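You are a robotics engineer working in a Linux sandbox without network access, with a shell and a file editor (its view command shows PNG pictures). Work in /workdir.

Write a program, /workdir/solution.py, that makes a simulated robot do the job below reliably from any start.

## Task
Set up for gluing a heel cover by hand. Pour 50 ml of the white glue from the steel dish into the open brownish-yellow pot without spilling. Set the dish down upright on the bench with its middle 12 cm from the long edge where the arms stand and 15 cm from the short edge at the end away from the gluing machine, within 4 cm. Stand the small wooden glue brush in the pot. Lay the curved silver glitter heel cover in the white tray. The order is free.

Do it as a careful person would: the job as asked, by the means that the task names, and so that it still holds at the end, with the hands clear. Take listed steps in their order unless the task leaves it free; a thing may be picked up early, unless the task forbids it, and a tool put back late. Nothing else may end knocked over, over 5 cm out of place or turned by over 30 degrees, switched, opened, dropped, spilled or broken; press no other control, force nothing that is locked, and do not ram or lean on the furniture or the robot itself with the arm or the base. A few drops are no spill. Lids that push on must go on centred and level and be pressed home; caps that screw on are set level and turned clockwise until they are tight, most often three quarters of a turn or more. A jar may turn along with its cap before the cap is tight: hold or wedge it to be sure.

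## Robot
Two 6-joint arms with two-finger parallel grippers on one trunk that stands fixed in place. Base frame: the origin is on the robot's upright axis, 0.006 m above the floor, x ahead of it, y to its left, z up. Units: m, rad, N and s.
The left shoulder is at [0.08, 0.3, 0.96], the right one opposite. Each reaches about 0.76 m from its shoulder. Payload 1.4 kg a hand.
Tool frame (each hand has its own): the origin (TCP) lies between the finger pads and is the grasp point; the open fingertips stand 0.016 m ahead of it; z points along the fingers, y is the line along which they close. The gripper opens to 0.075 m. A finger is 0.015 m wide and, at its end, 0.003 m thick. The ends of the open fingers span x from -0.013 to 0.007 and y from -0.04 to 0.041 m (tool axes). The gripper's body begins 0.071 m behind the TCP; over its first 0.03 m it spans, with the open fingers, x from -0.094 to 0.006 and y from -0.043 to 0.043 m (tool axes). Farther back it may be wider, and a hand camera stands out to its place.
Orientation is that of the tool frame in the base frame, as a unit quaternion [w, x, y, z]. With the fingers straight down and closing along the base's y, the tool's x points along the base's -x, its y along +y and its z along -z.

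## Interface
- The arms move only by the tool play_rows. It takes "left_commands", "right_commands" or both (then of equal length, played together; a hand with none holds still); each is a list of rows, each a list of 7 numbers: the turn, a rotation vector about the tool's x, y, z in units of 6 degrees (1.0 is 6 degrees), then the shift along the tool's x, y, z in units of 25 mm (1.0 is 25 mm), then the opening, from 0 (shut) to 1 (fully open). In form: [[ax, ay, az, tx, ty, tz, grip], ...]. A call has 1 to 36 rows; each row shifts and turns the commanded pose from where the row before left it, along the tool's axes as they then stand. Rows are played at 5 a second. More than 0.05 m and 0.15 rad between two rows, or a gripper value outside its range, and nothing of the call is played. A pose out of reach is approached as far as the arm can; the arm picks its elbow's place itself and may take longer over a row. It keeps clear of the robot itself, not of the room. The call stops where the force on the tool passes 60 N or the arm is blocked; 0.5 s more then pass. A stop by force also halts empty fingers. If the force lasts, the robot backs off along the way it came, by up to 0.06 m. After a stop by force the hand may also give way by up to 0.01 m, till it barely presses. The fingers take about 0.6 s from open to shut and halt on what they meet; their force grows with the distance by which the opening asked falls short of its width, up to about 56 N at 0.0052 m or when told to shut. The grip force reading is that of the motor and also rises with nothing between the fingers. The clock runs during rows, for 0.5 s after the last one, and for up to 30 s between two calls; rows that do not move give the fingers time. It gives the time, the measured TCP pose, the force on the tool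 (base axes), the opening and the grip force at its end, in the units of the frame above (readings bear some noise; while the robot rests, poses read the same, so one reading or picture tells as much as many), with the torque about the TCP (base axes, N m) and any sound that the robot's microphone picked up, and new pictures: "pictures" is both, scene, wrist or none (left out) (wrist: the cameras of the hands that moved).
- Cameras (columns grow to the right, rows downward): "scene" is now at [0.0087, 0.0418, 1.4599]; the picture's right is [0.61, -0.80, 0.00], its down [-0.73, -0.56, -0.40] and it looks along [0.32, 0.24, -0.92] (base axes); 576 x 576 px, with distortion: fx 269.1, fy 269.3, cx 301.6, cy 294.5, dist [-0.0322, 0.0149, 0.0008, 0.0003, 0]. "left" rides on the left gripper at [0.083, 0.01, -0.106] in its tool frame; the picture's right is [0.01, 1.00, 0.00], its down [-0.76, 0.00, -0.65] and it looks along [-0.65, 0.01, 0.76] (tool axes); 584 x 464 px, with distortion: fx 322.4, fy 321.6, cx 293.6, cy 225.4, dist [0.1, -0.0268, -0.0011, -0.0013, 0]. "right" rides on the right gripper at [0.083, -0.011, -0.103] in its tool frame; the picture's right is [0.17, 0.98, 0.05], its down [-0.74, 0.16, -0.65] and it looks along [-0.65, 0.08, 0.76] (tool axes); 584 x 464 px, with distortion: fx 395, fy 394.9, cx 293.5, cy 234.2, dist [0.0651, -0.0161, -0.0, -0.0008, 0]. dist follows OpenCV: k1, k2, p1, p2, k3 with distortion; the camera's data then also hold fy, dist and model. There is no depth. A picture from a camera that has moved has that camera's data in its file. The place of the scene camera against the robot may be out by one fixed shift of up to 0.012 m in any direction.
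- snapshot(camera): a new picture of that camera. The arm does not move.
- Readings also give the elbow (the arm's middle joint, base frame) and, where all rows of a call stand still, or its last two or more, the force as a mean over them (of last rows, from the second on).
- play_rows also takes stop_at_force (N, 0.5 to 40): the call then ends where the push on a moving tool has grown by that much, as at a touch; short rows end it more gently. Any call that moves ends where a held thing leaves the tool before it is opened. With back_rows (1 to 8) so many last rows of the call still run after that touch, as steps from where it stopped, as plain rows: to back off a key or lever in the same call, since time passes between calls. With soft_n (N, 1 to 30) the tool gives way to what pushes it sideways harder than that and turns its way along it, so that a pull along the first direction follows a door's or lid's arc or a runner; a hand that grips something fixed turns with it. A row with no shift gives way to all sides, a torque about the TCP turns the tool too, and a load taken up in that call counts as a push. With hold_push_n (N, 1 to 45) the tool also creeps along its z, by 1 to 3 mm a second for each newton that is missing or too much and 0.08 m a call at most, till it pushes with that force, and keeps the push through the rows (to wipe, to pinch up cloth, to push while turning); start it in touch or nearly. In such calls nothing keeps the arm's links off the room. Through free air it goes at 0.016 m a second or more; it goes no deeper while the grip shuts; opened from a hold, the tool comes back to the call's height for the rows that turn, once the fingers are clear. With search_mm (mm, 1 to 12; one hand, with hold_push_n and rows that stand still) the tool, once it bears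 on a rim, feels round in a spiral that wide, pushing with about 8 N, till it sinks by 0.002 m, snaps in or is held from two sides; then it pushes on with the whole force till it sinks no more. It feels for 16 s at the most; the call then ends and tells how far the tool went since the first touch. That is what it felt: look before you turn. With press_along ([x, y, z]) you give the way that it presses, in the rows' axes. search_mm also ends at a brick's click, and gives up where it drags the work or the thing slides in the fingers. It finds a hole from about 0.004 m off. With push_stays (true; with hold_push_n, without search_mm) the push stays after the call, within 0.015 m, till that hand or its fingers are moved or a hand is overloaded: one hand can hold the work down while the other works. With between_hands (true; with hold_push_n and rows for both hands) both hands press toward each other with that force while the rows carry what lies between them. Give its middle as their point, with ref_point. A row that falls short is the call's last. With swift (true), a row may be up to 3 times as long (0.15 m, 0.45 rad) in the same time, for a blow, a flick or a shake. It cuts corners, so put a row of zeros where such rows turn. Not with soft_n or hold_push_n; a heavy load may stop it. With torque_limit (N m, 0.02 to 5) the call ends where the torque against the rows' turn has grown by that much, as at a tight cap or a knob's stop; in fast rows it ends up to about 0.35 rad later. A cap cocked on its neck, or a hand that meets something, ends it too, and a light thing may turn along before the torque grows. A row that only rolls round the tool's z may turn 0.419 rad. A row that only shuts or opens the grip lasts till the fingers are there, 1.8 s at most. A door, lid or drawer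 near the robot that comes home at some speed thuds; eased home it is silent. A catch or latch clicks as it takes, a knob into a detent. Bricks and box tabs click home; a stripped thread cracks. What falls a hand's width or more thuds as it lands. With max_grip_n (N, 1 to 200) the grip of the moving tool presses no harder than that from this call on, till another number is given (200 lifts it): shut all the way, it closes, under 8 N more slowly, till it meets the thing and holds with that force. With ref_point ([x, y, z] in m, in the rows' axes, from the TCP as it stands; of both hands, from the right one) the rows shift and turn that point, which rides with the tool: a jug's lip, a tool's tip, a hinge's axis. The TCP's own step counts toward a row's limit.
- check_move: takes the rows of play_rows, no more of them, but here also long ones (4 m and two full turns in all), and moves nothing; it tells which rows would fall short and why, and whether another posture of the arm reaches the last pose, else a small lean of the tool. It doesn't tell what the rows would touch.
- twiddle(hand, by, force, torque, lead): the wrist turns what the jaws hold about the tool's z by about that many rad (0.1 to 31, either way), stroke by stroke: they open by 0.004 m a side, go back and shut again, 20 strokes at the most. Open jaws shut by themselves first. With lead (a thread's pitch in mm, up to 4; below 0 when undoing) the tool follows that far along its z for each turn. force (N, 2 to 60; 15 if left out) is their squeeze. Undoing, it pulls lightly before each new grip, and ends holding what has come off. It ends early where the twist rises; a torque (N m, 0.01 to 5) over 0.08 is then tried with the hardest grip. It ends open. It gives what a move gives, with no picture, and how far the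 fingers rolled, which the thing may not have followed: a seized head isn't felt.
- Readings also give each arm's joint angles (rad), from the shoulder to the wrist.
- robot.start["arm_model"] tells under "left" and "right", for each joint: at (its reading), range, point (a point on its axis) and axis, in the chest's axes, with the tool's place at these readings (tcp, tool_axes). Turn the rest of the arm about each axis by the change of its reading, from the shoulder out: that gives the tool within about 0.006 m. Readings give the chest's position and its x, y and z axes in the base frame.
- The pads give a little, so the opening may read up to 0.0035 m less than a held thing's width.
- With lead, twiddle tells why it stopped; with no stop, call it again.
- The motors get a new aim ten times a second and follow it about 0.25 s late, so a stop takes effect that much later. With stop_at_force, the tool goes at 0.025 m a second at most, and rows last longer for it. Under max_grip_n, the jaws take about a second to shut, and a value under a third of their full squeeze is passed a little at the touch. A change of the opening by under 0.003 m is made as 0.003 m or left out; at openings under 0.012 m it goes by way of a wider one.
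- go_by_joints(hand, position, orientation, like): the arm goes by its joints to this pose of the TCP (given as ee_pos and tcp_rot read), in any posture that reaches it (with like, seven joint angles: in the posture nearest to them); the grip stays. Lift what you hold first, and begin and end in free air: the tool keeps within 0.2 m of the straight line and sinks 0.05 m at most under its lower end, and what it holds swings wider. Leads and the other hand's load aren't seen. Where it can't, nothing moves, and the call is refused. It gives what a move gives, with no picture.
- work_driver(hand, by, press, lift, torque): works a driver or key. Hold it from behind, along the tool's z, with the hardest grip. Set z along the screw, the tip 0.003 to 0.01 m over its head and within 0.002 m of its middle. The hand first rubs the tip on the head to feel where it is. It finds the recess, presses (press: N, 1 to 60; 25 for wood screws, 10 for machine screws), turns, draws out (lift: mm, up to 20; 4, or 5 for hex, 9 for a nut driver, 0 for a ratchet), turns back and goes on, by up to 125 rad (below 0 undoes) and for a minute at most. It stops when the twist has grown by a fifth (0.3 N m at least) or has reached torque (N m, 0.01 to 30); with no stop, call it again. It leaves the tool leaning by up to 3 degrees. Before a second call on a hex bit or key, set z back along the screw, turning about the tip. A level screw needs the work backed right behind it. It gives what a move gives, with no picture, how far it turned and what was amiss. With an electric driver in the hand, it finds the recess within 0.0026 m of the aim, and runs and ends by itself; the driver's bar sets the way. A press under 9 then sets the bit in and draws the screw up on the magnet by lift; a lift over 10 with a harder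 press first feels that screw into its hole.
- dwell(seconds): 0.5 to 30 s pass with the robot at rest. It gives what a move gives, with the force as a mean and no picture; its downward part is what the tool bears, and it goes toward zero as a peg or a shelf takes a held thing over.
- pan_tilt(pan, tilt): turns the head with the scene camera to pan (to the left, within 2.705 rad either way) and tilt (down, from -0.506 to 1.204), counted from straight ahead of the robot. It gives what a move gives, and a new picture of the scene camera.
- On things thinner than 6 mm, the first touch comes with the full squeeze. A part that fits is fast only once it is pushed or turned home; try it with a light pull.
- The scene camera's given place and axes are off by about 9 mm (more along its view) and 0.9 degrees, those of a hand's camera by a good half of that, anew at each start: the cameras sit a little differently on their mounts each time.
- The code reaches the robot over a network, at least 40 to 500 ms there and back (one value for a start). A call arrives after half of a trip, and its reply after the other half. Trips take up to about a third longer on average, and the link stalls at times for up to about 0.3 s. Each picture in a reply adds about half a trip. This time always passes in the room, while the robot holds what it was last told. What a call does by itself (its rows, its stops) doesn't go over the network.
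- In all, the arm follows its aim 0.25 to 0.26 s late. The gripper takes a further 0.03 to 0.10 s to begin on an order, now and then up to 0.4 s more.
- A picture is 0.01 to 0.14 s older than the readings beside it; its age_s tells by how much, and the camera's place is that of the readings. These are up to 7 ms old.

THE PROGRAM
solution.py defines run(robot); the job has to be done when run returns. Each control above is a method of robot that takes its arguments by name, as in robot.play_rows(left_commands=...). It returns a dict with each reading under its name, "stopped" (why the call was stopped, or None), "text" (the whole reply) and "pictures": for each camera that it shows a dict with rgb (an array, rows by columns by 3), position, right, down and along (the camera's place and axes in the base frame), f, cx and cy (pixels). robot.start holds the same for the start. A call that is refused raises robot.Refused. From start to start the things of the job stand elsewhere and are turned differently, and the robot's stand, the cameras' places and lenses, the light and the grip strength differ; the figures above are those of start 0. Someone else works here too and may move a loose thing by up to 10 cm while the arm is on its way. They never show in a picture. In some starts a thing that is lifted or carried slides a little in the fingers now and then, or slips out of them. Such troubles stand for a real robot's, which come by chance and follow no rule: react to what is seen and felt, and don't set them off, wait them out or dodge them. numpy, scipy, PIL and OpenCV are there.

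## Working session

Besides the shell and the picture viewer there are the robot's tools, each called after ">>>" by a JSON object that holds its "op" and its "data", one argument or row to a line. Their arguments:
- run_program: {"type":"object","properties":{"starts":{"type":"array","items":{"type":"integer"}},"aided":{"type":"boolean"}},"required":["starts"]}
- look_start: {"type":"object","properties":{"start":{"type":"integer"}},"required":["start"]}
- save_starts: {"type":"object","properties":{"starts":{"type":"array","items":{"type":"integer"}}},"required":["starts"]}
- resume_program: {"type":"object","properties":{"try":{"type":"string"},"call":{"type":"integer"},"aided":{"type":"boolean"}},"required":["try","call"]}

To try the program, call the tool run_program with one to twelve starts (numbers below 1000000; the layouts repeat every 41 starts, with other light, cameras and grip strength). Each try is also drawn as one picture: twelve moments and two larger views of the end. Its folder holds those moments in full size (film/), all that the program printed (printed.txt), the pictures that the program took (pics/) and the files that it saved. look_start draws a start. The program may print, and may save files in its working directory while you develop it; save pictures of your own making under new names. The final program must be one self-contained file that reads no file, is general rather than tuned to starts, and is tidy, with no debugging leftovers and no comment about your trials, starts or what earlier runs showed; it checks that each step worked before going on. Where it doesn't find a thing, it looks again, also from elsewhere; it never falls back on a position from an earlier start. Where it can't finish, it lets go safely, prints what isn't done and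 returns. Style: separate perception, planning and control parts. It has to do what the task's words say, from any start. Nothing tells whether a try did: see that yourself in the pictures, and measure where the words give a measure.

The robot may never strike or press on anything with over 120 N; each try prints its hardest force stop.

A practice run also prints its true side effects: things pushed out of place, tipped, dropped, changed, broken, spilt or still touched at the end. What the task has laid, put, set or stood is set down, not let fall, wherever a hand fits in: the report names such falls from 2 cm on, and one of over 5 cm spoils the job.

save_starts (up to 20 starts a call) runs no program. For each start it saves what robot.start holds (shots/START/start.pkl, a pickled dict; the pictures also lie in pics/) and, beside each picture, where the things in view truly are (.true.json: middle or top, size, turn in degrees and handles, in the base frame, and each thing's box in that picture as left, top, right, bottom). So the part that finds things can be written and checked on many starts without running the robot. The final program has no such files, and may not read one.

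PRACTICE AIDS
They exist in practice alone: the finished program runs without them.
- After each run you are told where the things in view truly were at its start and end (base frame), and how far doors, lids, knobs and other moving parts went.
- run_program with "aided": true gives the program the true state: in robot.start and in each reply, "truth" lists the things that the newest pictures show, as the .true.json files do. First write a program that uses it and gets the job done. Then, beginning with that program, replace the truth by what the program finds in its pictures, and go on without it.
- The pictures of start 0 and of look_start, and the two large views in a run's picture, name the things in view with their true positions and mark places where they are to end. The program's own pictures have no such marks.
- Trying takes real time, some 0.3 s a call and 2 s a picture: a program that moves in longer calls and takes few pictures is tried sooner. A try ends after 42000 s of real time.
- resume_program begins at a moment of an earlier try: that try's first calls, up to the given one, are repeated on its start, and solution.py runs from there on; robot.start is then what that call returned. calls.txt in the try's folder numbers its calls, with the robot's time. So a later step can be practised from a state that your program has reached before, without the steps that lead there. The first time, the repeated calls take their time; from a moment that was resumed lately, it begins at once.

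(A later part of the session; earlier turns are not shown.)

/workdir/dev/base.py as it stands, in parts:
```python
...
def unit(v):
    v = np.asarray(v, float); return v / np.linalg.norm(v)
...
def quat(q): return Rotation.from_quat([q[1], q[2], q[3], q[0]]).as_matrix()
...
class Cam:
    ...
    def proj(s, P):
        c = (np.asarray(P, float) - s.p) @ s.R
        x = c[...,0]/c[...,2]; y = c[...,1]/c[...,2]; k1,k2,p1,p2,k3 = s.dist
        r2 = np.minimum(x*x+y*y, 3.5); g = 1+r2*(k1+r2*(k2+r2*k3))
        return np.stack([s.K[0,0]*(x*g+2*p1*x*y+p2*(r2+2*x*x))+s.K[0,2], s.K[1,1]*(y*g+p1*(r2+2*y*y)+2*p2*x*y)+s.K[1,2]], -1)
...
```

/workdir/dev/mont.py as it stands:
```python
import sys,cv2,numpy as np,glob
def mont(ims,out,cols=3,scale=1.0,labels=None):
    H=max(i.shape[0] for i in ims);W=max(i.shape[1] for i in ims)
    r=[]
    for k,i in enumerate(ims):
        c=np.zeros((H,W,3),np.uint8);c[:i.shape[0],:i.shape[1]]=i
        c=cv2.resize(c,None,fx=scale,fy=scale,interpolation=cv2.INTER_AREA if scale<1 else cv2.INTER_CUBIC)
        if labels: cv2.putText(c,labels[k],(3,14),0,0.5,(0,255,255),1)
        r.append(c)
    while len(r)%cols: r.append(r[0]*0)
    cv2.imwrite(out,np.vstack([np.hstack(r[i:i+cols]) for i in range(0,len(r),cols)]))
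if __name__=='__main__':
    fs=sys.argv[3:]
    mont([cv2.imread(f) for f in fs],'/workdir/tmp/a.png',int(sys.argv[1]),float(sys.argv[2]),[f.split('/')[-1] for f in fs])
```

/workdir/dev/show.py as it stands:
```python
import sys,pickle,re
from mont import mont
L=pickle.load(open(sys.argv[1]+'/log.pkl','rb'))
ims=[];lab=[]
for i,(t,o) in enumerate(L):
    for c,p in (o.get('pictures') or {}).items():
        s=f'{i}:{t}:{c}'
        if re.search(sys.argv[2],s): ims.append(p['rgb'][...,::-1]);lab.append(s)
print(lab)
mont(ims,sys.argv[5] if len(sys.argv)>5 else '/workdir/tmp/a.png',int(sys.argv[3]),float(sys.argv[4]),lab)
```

View /workdir/tmp/a.png

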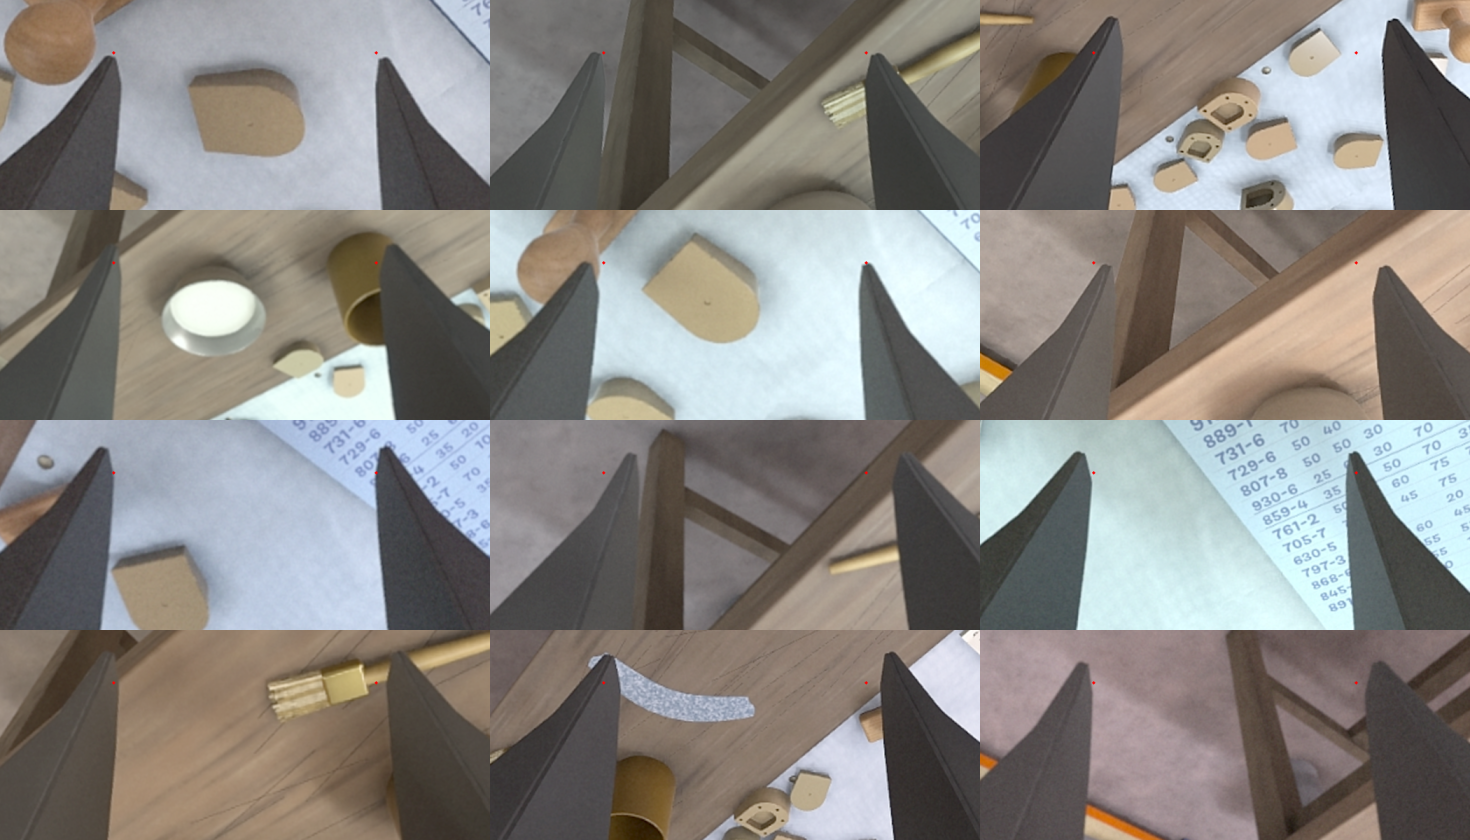

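>>> {"op": "run_program", "data": {
  "starts": [0,9,21],
  "aided": true
}}

```text
start 0: the program crashed; ended at 39 s after 17 calls; force stops 0; side effects: spilled 67 ml or g; glue brush is still touched; something was spilt; picture: runs/005_start0/film.png
truly, at the start (base frame, m): steel glue dish middle [0.611, -0.233, 0.782], turned -121.0 degrees; yellow glue pot middle [0.542, -0.084, 0.804], turned -79.0 degrees; bench back strip top [0.28, 0.101, 0.761], turned 140.0 degrees; glue brush middle [0.472, -0.185, 0.766], turned -56.0 degrees; long glitter heel cover middle [0.4, -0.012, 0.761], its own corners [[0.431, 0.014, 0.761], [0.4, 0.064, 0.761], [0.353, -0.071, 0.761], [0.408, -0.052, 0.761]], 100% lying open; white work tray middle [0.301, 0.126, 0.776], turned -163.0 degrees; rubber stamp middle [0.42, 0.22, 0.802], turned 125.0 degrees; batch card middle [0.306, 0.322, 0.769], turned 149.0 degrees; glued block of batch cards middle [0.307, 0.316, 0.766], turned 142.0 degrees; large shoe heel middle [0.498, 0.293, 0.774], turned 98.0 degrees; tally sheet middle [0.385, 0.437, 0.774], its own corners [[0.496, 0.457, 0.774], [0.402, 0.548, 0.774], [0.274, 0.416, 0.774], [0.368, 0.325, 0.773]], 100% lying open; tally book middle [0.396, 0.448, 0.768], turned 136.0 degrees; small shoe heel middle [0.496, 0.138, 0.77], turned -24.0 degrees; medium shoe heel middle [0.573, 0.193, 0.772], turned -131.0 degrees; yellow pull ring middle [0.298, 0.489, 0.763], turned 148.0 degrees; medium shoe heel middle [0.617, 0.338, 0.772], turned -98.0 degrees
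truly, at the end (base frame, m): steel glue dish middle [0.402, -0.229, 0.015], turned 174.0 degrees; yellow glue pot middle [0.542, -0.084, 0.804], turned -79.0 degrees; bench back strip top [0.28, 0.101, 0.761], turned 140.0 degrees; glue brush middle [0.473, -0.179, 0.766], turned -66.0 degrees; long glitter heel cover middle [0.4, -0.012, 0.761], its own corners [[0.431, 0.014, 0.761], [0.4, 0.064, 0.761], [0.353, -0.071, 0.761], [0.408, -0.052, 0.761]], 100% lying open; white work tray middle [0.301, 0.126, 0.776], turned -163.0 degrees; medium shoe heel middle [0.682, -0.113, 0.77], turned 136.0 degrees; batch card middle [0.306, 0.322, 0.769], turned 149.0 degrees; glued block of batch cards middle [0.307, 0.316, 0.766], turned 142.0 degrees; rubber stamp middle [0.42, 0.22, 0.802], turned 125.0 degrees; tally sheet middle [0.385, 0.437, 0.774], its own corners [[0.496, 0.457, 0.774], [0.402, 0.548, 0.774], [0.274, 0.416, 0.774], [0.368, 0.325, 0.773]], 100% lying open; tally book middle [0.396, 0.448, 0.768], turned 136.0 degrees; large shoe heel middle [0.498, 0.293, 0.774], turned 98.0 degrees; small shoe heel middle [0.666, -0.02, 0.77], turned 19.0 degrees; yellow pull ring middle [0.298, 0.489, 0.763], turned 148.0 degrees; medium shoe heel middle [0.608, 0.06, 0.768], turned 162.0 degrees
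78   1.0212] err mm [-1.3  2.   1.2] deg [0.1 0.2 0.2] F [-2.8, 3.9, -2.8] g 0.075 0.1 
dish       t=13.4 pos [ 0.5069 -0.2368  0.9852] err mm [ 0.2 -0.7  3.2] deg [ 0.  -0.5 -0.5] F [3.4, -0.2, 1.5] g 0.075 0.1 
dish       t=15.3 pos [ 0.5586 -0.2309  0.916 ] err mm [ 0.  -1.1  4. ] deg [-0.1 -0.6 -0.6] F [-14.2, -1.8, -4.1] g 0.075 0.1 
dish       t=18.2 pos [ 0.5745 -0.2173  0.9055] err mm [-0.6  1.3 -6.5] deg [-0.2  0.9  0.3] F [13.9, 2.1, 2.3] g 0.075 0.0 
dish       t=20.3 pos [ 0.5724 -0.2274  0.9154] err mm [ 1.2 22.6  3.4] deg [ 21.5   0.8 -92.5] F [-4.0, -0.6, 0.8] g 0.075 0.0 
dish       t=23.4 pos [ 0.601  -0.2291  0.8678] err mm [18.2 -2.3 -4.2] deg [ 20.3   2.2 -91.7] F [8.7, 0.1, 0.6] g 0.075 0.0 
pot        t=24.9 pos [ 0.6187 -0.2097  0.9068] err mm [ 155.  -101.1  -67.2] deg [  20.7    1.6 -106.2] F [-2.3, -0.1, 2.2] g 0.075 0.0 
pot        t=26.7 pos [ 0.6434 -0.2523  0.8344] err mm [ 132.  -165.   -69.6] deg [  20.7    0.8 -106.8] F [-5.2, -1.0, 0.4] g 0.075 0.0 
pot        t=28.8 pos [ 0.6395 -0.2614  0.8162] err mm [ 110.6 -177.4  -87.8] deg [  9.7  -0.7 -71.4] F [10.7, 0.6, -1.4] g 0.075 0.1 
brush      t=31.7 pos [ 0.531  -0.221   0.8159] err mm [ 79.3 -40.2 -90.1] deg [ 10.4  -1.8 -72.3] F [3.0, -0.5, -1.9] g 0.075 0.2 
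tray       t=33.4 pos [ 0.5777 -0.1548  0.8395] err mm [ 301.6 -256.2  -76.5] deg [  11.6    6.7 -104.8] F [-9.7, -2.4, -0.9] g 0.075 0.2 
           t=37.0 pos [ 0.4544 -0.2313  0.8045] err mm [  54.4 -219.3  -96.5] deg [ 12.5   5.1 -97.2] F [2.8, -0.4, -0.3] g 0.0501 0.1 
cover      t=38.4 pos [ 0.4588 -0.2286  0.781 ] err mm [  58.8 -216.6  -10. ] deg [ 13.5   5.2 -97.1] F [-5.3, -0.4, 8.4] g 0.0498 0.0 
wall 71.71242594718933
Traceback (most recent call last):
  File "solution.py", line 118, in run
    try: go(b)
         ~~^^^
  File "solution.py", line 155, in go
    on = xs[m[px[:,1], px[:,0]] > 0]; print('cover span', on.min(), on.max())
                                                          ~~~~~~^^
ValueError: zero-size array to reduction operation minimum which has no identity

start 9: the program crashed; ended at 44 s after 17 calls; force stops 0; side effects: none; picture: runs/005_start9/film.png
truly, at the start (base frame, m): steel glue dish middle [0.608, -0.19, 0.745], turned 173.0 degrees; yellow glue pot middle [0.537, -0.054, 0.767], turned -102.0 degrees; bench back strip top [0.278, 0.125, 0.726], turned 136.0 degrees; glue brush middle [0.419, -0.099, 0.73], turned 102.0 degrees; long glitter heel cover middle [0.384, 0.011, 0.726], its own corners [[0.415, 0.033, 0.726], [0.389, 0.082, 0.726], [0.336, -0.043, 0.726], [0.389, -0.028, 0.726]], 100% lying open; white work tray middle [0.243, 0.175, 0.74], turned 21.0 degrees; rubber stamp middle [0.414, 0.224, 0.765], turned 102.0 degrees; small shoe heel middle [0.505, 0.167, 0.735], turned -4.0 degrees; large shoe heel middle [0.533, 0.095, 0.733], turned 139.0 degrees; glued block of batch cards middle [0.317, 0.328, 0.73], turned 138.0 degrees; batch card middle [0.317, 0.334, 0.734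], turned 145.0 degrees; large shoe heel middle [0.493, 0.255, 0.738], turned 52.0 degrees; medium shoe heel middle [0.587, 0.064, 0.736], turned 157.0 degrees; medium shoe heel middle [0.599, 0.114, 0.736], turned -25.0 degrees
truly, at the end (base frame, m): yellow glue pot middle [0.537, -0.054, 0.767], turned -102.0 degrees; bench back strip top [0.278, 0.125, 0.726], turned 136.0 degrees; glue brush middle [0.419, -0.099, 0.73], turned 102.0 degrees; long glitter heel cover middle [0.384, 0.011, 0.726], its own corners [[0.415, 0.033, 0.726], [0.389, 0.082, 0.726], [0.336, -0.043, 0.726], [0.389, -0.028, 0.726]], 100% lying open; white work tray middle [0.243, 0.175, 0.74], turned 21.0 degrees; large shoe heel middle [0.533, 0.095, 0.733], turned 139.0 degrees; small shoe heel middle [0.505, 0.167, 0.735], turned -4.0 degrees; rubber stamp middle [0.414, 0.224, 0.765], turned 102.0 degrees; medium shoe heel middle [0.587, 0.064, 0.736], turned 157.0 degrees; medium shoe heel middle [0.599, 0.114, 0.736], turned -25.0 degrees; small shoe heel middle [0.626, 0.024, 0.735], turned -64.0 degrees; large shoe heel middle [0.493, 0.255, 0.738], turned 52.0 degrees; batch card middle [0.317, 0.334, 0.734], turned 145.0 degrees; glued block of batch cards middle [0.317, 0.328, 0.73], turned 138.0 degrees; large shoe heel middle [0.663, 0.141, 0.751], turned 117.0 degrees; tally sheet middle [0.399, 0.437, 0.738], its own corners [[0.505, 0.45, 0.738], [0.422, 0.542, 0.738], [0.292, 0.425, 0.738], [0.375, 0.332, 0.738]], 100% lying open
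0.3 0.2] F [-5.6, -1.6, -5.4] g 0.0751 0.1 
           t=7.7 pos [ 0.249  -0.5761  1.0204] err mm [-1.   3.9  0.4] deg [ 0.2 -0.   0.5] F [-2.8, 3.8, -2.2] g 0.0751 0.1 
dish       t=13.1 pos [ 0.5184 -0.1998  0.9485] err mm [-0.6 -0.2  3.5] deg [-0.1 -0.5 -0.2] F [-8.8, -1.6, -2.3] g 0.0751 0.0 
dish       t=14.9 pos [ 0.5558 -0.1924  0.8825] err mm [-1.3 -0.4  7.5] deg [ 0.  -0.3 -0.2] F [-2.6, 0.3, 0.1] g 0.0751 0.1 
dish       t=17.7 pos [ 0.5699 -0.1796  0.8684] err mm [-0.9  0.6 -6.6] deg [-0.3  0.7  0.5] F [6.3, 1.1, -0.9] g 0.0751 0.1 
dish       t=22.0 pos [ 0.5712 -0.2097  0.8685] err mm [-0.1 -0.8 -6.5] deg [-0.1  0.7 -0.4] F [6.9, 0.1, 0.5] g 0.0751 0.1 
dish       t=25.0 pos [ 0.5805 -0.1852  0.8353] err mm [-0.6  1.9  0.3] deg [ 0.2 -0.1  0.8] F [-2.8, -0.1, -0.5] g 0.0751 0.1 
pot        t=27.2 pos [ 0.4719 -0.0789  0.9285] err mm [-0.1 -0.5 -8.5] deg [-0.6  0.8  0.4] F [-0.7, -0.8, -2.1] g 0.0751 0.0 
pot        t=29.0 pos [ 0.5055 -0.0605  0.8694] err mm [-3.  -0.9  2.4] deg [-0.3  0.3  0.1] F [-5.6, -3.0, -1.1] g 0.0751 0.1 
pot        t=32.1 pos [ 0.5215 -0.0564  0.8601] err mm [-2.3  0.2 -6.9] deg [-0.8  0.6  0.5] F [-8.2, -3.1, -2.6] g 0.0751 0.0 
brush      t=35.2 pos [ 0.4006 -0.1011  0.8654] err mm [ 0.6 -0.8 -4.6] deg [-0.3  0.6 -0.3] F [4.1, 1.9, -0.1] g 0.0751 0.1 
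tray       t=38.0 pos [0.2231 0.1477 0.884 ] err mm [-0.7  0.   4. ] deg [ 0.5 -0.  -0.1] F [-3.0, -8.1, -1.5] g 0.0751 0.1 
           t=41.7 pos [0.3831 0.0102 0.8616] err mm [-0.9 -0.8 -4.4] deg [-0.3  0.3  0.4] F [5.9, 4.6, 0.6] g 0.05 0.1 
cover      t=43.8 pos [0.3852 0.013  0.7613] err mm [1.2 2.  5.3] deg [ 0.5 -0.8  0.4] F [0.8, 0.4, 1.9] g 0.05 0.1 
wall 33.395665884017944
Traceback (most recent call last):
  File "solution.py", line 118, in run
    try: go(b)
         ~~^^^
  File "solution.py", line 155, in go
    on = xs[m[px[:,1], px[:,0]] > 0]; print('cover span', on.min(), on.max())
                                                          ~~~~~~^^
ValueError: zero-size array to reduction operation minimum which has no identity

start 21: the program crashed; ended at 34 s after 17 calls; force stops 1, the hardest at 64 N; side effects: the hand isn't clear of glue brush; picture: runs/005_start21/film.png
truly, at the start (base frame, m): steel glue dish middle [0.649, -0.301, 0.764], turned -67.0 degrees; yellow glue pot middle [0.567, -0.176, 0.786], turned -117.0 degrees; bench back strip top [0.303, 0.039, 0.744], turned 132.0 degrees; glue brush middle [0.456, -0.226, 0.749], turned -101.0 degrees; long glitter heel cover middle [0.403, -0.086, 0.744], its own corners [[0.437, -0.065, 0.744], [0.414, -0.013, 0.744], [0.35, -0.138, 0.744], [0.406, -0.126, 0.744]], 100% lying open; white work tray middle [0.258, 0.082, 0.759], turned 26.0 degrees; tally sheet middle [0.45, 0.35, 0.757], its own corners [[0.56, 0.355, 0.757], [0.481, 0.456, 0.757], [0.339, 0.345, 0.757], [0.418, 0.244, 0.757]], 100% lying open; batch card middle [0.357, 0.25, 0.753], turned 141.0 degrees; glued block of batch cards middle [0.358, 0.244, 0.749], turned 134.0 degrees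; tally book middle [0.462, 0.36, 0.751], turned 128.0 degrees; yellow pull ring middle [0.372, 0.412, 0.746], turned 140.0 degrees; rubber stamp middle [0.416, 0.145, 0.784], turned 133.0 degrees; glue pot lid middle [0.375, 0.481, 0.748], turned 132.0 degrees; large shoe heel middle [0.563, 0.158, 0.756], turned 80.0 degrees; medium shoe heel middle [0.61, 0.394, 0.755], turned 52.0 degrees; large shoe heel middle [0.638, 0.328, 0.77], turned 108.0 degrees
truly, at the end (base frame, m): steel glue dish middle [0.577, -0.275, 0.764], turned -81.0 degrees; yellow glue pot middle [0.543, -0.146, 0.786], turned -117.0 degrees; bench back strip top [0.303, 0.039, 0.744], turned 132.0 degrees; glue brush middle [0.423, -0.231, 0.749], turned -100.0 degrees; long glitter heel cover middle [0.403, -0.086, 0.744], its own corners [[0.437, -0.065, 0.744], [0.414, -0.013, 0.744], [0.35, -0.138, 0.744], [0.406, -0.126, 0.744]], 100% lying open; white work tray middle [0.258, 0.082, 0.759], turned 26.0 degrees; small shoe heel middle [0.643, -0.123, 0.753], turned -4.0 degrees; medium shoe heel middle [0.691, -0.205, 0.754], turned 142.0 degrees; medium shoe heel middle [0.615, -0.045, 0.75], turned 154.0 degrees; large shoe heel middle [0.562, -0.011, 0.751], turned 135.0 degrees; tally sheet middle [0.45, 0.35, 0.757], its own corners [[0.56, 0.355, 0.757], [0.481, 0.456, 0.757], [0.339, 0.345, 0.757], [0.418, 0.244, 0.757]], 100% lying open; batch card middle [0.357, 0.25, 0.753], turned 141.0 degrees; glued block of batch cards middle [0.358, 0.244, 0.749], turned 134.0 degrees; yellow pull ring middle [0.372, 0.412, 0.746], turned 140.0 degrees; tally book middle [0.462, 0.36, 0.751], turned 128.0 degrees; small shoe heel middle [0.702, -0.08, 0.753], turned -84.0 degrees
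 0.  -0.5 -0.3] F [-6.2, -0.2, -1.2] g 0.0749 0.1 
dish       t=13.7 pos [ 0.582  -0.2904  0.9014] err mm [-0.6 -0.8  7.4] deg [ 0.1 -0.8 -0.1] F [1.1, -0.9, 1.4] g 0.0749 0.0 
dish       t=16.3 pos [ 0.6045 -0.2758  0.8857] err mm [-1.8  0.4 -8.3] deg [0.  0.8 0.4] F [6.8, -1.2, 1.1] g 0.0749 0.0 
dish       t=17.9 pos [ 0.6046 -0.2831  0.8988] err mm [ 8.4 35.2  4.8] deg [  29.9   -2.  -103.9] F [1.7, 0.7, -0.1] g 0.0749 0.0 
dish       t=20.6 pos [ 0.6387 -0.2926  0.8543] err mm [29.1 -3.   0.3] deg [  28.9   -0.7 -103.7] F [6.4, 0.0, 0.1] g 0.0749 0.1 
pot        t=21.7 pos [ 0.6542 -0.2892  0.8936] err mm [ 163.7 -106.2  -62.4] deg [  25.4   -5.5 -117.7] F [0.1, -0.5, 1.7] g 0.0749 0.1 
pot        t=23.3 pos [ 0.6657 -0.324   0.8149] err mm [ 129.5 -152.1  -71.1] deg [  24.5   -5.1 -117.5] F [-3.4, 1.5, 2.4] g 0.0749 0.1 
pot        t=24.6 pos [ 0.662  -0.3282  0.7987] err mm [ 104.3 -160.8  -87.3] deg [  9.3  -6.8 -67.4] F [8.5, -0.3, -0.5] g 0.0749 0.1 
brush      t=27.4 pos [ 0.5741 -0.2327  0.796 ] err mm [143.3 -13.5 -93. ] deg [ 10.4  -8.6 -68.7] F [6.5, 0.7, -1.2] g 0.0749 0.1 
tray       t=28.6 pos [ 0.6039 -0.1779  0.8181] err mm [ 366.8 -244.3  -80.9] deg [  14.5   -3.9 -110.3] F [-2.3, -1.3, 2.3] g 0.0749 0.0 
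           t=31.8 pos [ 0.457  -0.2547  0.7668] err mm [  54.  -168.7 -117.2] deg [ 13.4  -6.  -90.8] F [3.7, 0.0, 0.2] g 0.0499 0.0 
cover      t=33.4 pos [ 0.4556 -0.2435  0.7573] err mm [  52.6 -157.5  -16.7] deg [ 17.8   5.5 -90.5] F [-2.2, -1.6, 5.1] g 0.0499 0.0 stopped in row 5 (right hand): the force on the tool passed its limit at 64 N (the readings are from after the stop); the commanded pose is now the measured one
wall 50.63796901702881
Traceback (most recent call last):
  File "solution.py", line 118, in run
    try: go(b)
         ~~^^^
  File "solution.py", line 155, in go
    on = xs[m[px[:,1], px[:,0]] > 0]; print('cover span', on.min(), on.max())
                                                          ~~~~~~^^
ValueError: zero-size array to reduction operation minimum which has no identity
```

```bash
cd /workdir/dev; cat > tips.py <<'E'
from base import *
from mont import mont
st=.00025
E=unit([-0.82,0,-0.57])
def tipview(c,p,R):
    yy,ee=np.meshgrid(np.arange(-.075,.075,st),np.arange(-.025,.04,st))
    P=np.array([0,0,.016])+yy[...,None]*[0,1,0]+ee[...,None]*E
    px=c.proj(p+P@R.T).astype(np.float32)
    return cv2.remap(c.rgb,px[...,0],px[...,1],cv2.INTER_CUBIC)
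OUT=np.array([(-2.4,16),(-2.6,6),(-1.2,0),(1.2,0),(4.4,6),(7.6,12),(10.2,16)])*1e-3
def fit(im):
    g=np.log(cv2.GaussianBlur(im.astype(np.float32).max(2),(0,0),1.5)+8)
    gx,gy=cv2.Sobel(g,-1,1,0),cv2.Sobel(g,-1,0,1); m=np.hypot(gx,gy)+.25; gx/=m;gy/=m
    res=[]
    for s in(-1,1):
        t=np.zeros((4*80,4*100),np.uint8); poly=np.r_[OUT,[[.016,.024],[-.0024,.024]]]
        cv2.fillPoly(t,[((poly*[s,1]/st+[50.5,10.5])*4).astype(np.int32)],255); t=1-cv2.GaussianBlur(cv2.resize(t,(100,80),interpolation=cv2.INTER_AREA).astype(np.float32)/255,(0,0),1)[:70]
        tx,ty=cv2.Sobel(t,-1,1,0),cv2.Sobel(t,-1,0,1)
        sc=(cv2.matchTemplate(gx,tx,cv2.TM_CCORR)+cv2.matchTemplate(gy,ty,cv2.TM_CCORR))/np.hypot(tx,ty).sum()
        x0=int((s*.039+.075-.018)/st)-50; sub=sc[:,x0:x0+int(.036/st)]; k=np.unravel_index(sub.argmax(),sub.shape)
        res.append([(x0+k[1]+50)*st-.075,(k[0]+10)*st-.025,sub.max()])
    return np.array(res)
if __name__=='__main__':
  A=[];crops=[[],[]]
  for s in range(40):
    d=pickle.load(open(f'../shots/{s}/start.pkl','rb'))
    for h in ('left','right'):
      im=tipview(Cam(d['pictures'][h]),np.array(d[h+'_ee_pos']),quat(d[h+'_tcp_rot'])); r=fit(im)
      A.append([r[:,0].mean()*1e3,r[:,1].mean()*1e3,(r[1,0]-r[0,0])*1e3,(r[1,1]-r[0,1])*1e3,r[:,2].min()])
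      for i in (0,1): crops[i].append(cv2.getRectSubPix(im,(140,140),((r[i,0]+.075)/st,(r[i,1]+.025)/st+50)))
  A=np.array(A); ok=(abs(A[:,3])<3)&(abs(A[:,2]-78)<6); print(ok.sum(),A[ok].mean(0),A[ok].std(0),A[ok].min(0),A[ok].max(0)); print(A[~ok])
  print(A[::2][ok[::2]].mean(0),A[1::2][ok[1::2]].mean(0))
  ims=[]
  for i,s in enumerate((-1,1)):
    m=cv2.resize(np.mean(crops[i],0).astype(np.uint8),None,fx=3,fy=3)
    cv2.polylines(m,[((OUT*[s,1]/st+[70,20])*3).astype(np.int32)],False,(0,255,0)); ims.append(m)
  mont(ims,'../tmp/a.png',2,1)
E
python3 tips.py; python3 show.py ../runs/005_start9 '^[1-9].*(right|scene)$' 4 .65 ../tmp/b.png
```

```text
39 [ 0.5673 -4.7628 79.8654  0.9487  0.5121] [3.2401 4.1921 2.3858 1.1999 0.0768] [ -7.125  -12.875   74.25    -1.25     0.3819] [ 8.75    7.     83.75    3.      0.7348]
[[  0.625   -0.125   78.75     3.25     0.4854]
 [ -0.375    1.625   79.75     4.75     0.5118]
 [  7.875  -11.875   80.25     3.25     0.4306]
 [ -1.875   -1.875   79.75     5.25     0.4866]
 [ -1.875  -11.25    90.75     4.5      0.4466]
 [  4.5     -7.625   80.      -3.25     0.47  ]
 [  1.25    -7.625   84.5     -2.25     0.3912]
 [  2.25    -9.125   85.5      2.25     0.4487]
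 [ -5.625   -9.5     85.25     1.5      0.5017]
 [ -9.75    -4.75    93.5     -6.       0.3745]
 [  5.125   -5.5     85.75     4.5      0.4845]
 [ -9.5     -7.75    79.5      6.5      0.3441]
 [ -0.875    2.375   80.75     7.25     0.5719]
 [  0.     -10.125   80.5      3.75     0.4654]
 [ -8.375    0.      97.25    -7.5      0.362 ]
 [ -3.375   -8.375   85.75    -5.25     0.31  ]
 [  1.75    -0.5     77.5     -4.       0.4872]
 [  1.375    1.25    84.75    -1.5      0.4658]
 [  5.625   -9.125   79.75    22.25     0.3957]
 [ -4.625    6.375   91.75   -18.25     0.2683]
 [ -1.25    -6.375   83.      -5.75     0.3742]
 [  2.     -13.375   84.       4.75     0.3651]
 [  8.375    3.125   77.75    -3.25     0.4649]
 [ -2.      -5.375   84.      -0.75     0.5451]
 [ -2.     -10.375   85.       3.25     0.5608]
 [  2.875    0.25    76.25     8.       0.4387]
 [ -2.25    -7.125   76.5     13.75     0.3272]
 [  1.75    -3.625   81.       3.75     0.4049]
 [ -0.5     -4.5     85.5     -3.5      0.3186]
 [ -5.125  -12.375   66.25   -15.75     0.4265]
 [ -2.375    2.5     81.25     6.       0.3477]
 [ -4.75     1.625   83.      -3.25     0.438 ]
 [  2.75    -5.375   96.      -7.75     0.3953]
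 [ -5.5      6.      85.     -15.       0.3822]
 [  0.75     0.75    82.5      6.       0.3597]
 [  1.      -9.625   81.5      3.75     0.4186]
 [ -9.625    0.375   94.75    -3.25     0.3652]
 [ -0.375   -0.5     81.25     3.5      0.3161]
 [ -2.375   -3.125   78.25     3.75     0.4833]
 [ -7.75    -7.      87.      -0.5      0.3389]
 [  6.375   -3.125   78.25    -4.25     0.3944]]
[-0.0833 -6.0521 79.9583  1.2083  0.5145] [ 1.6083 -2.7    79.7167  0.5333  0.5084]
['5:scene:scene', '6:dish:right', '7:dish:right', '8:dish:right', '9:dish:right', '10:dish:right', '11:pot:right', '12:pot:right', '13:pot:right', '14:brush:right', '15:tray:right', '17:cover:right']
```

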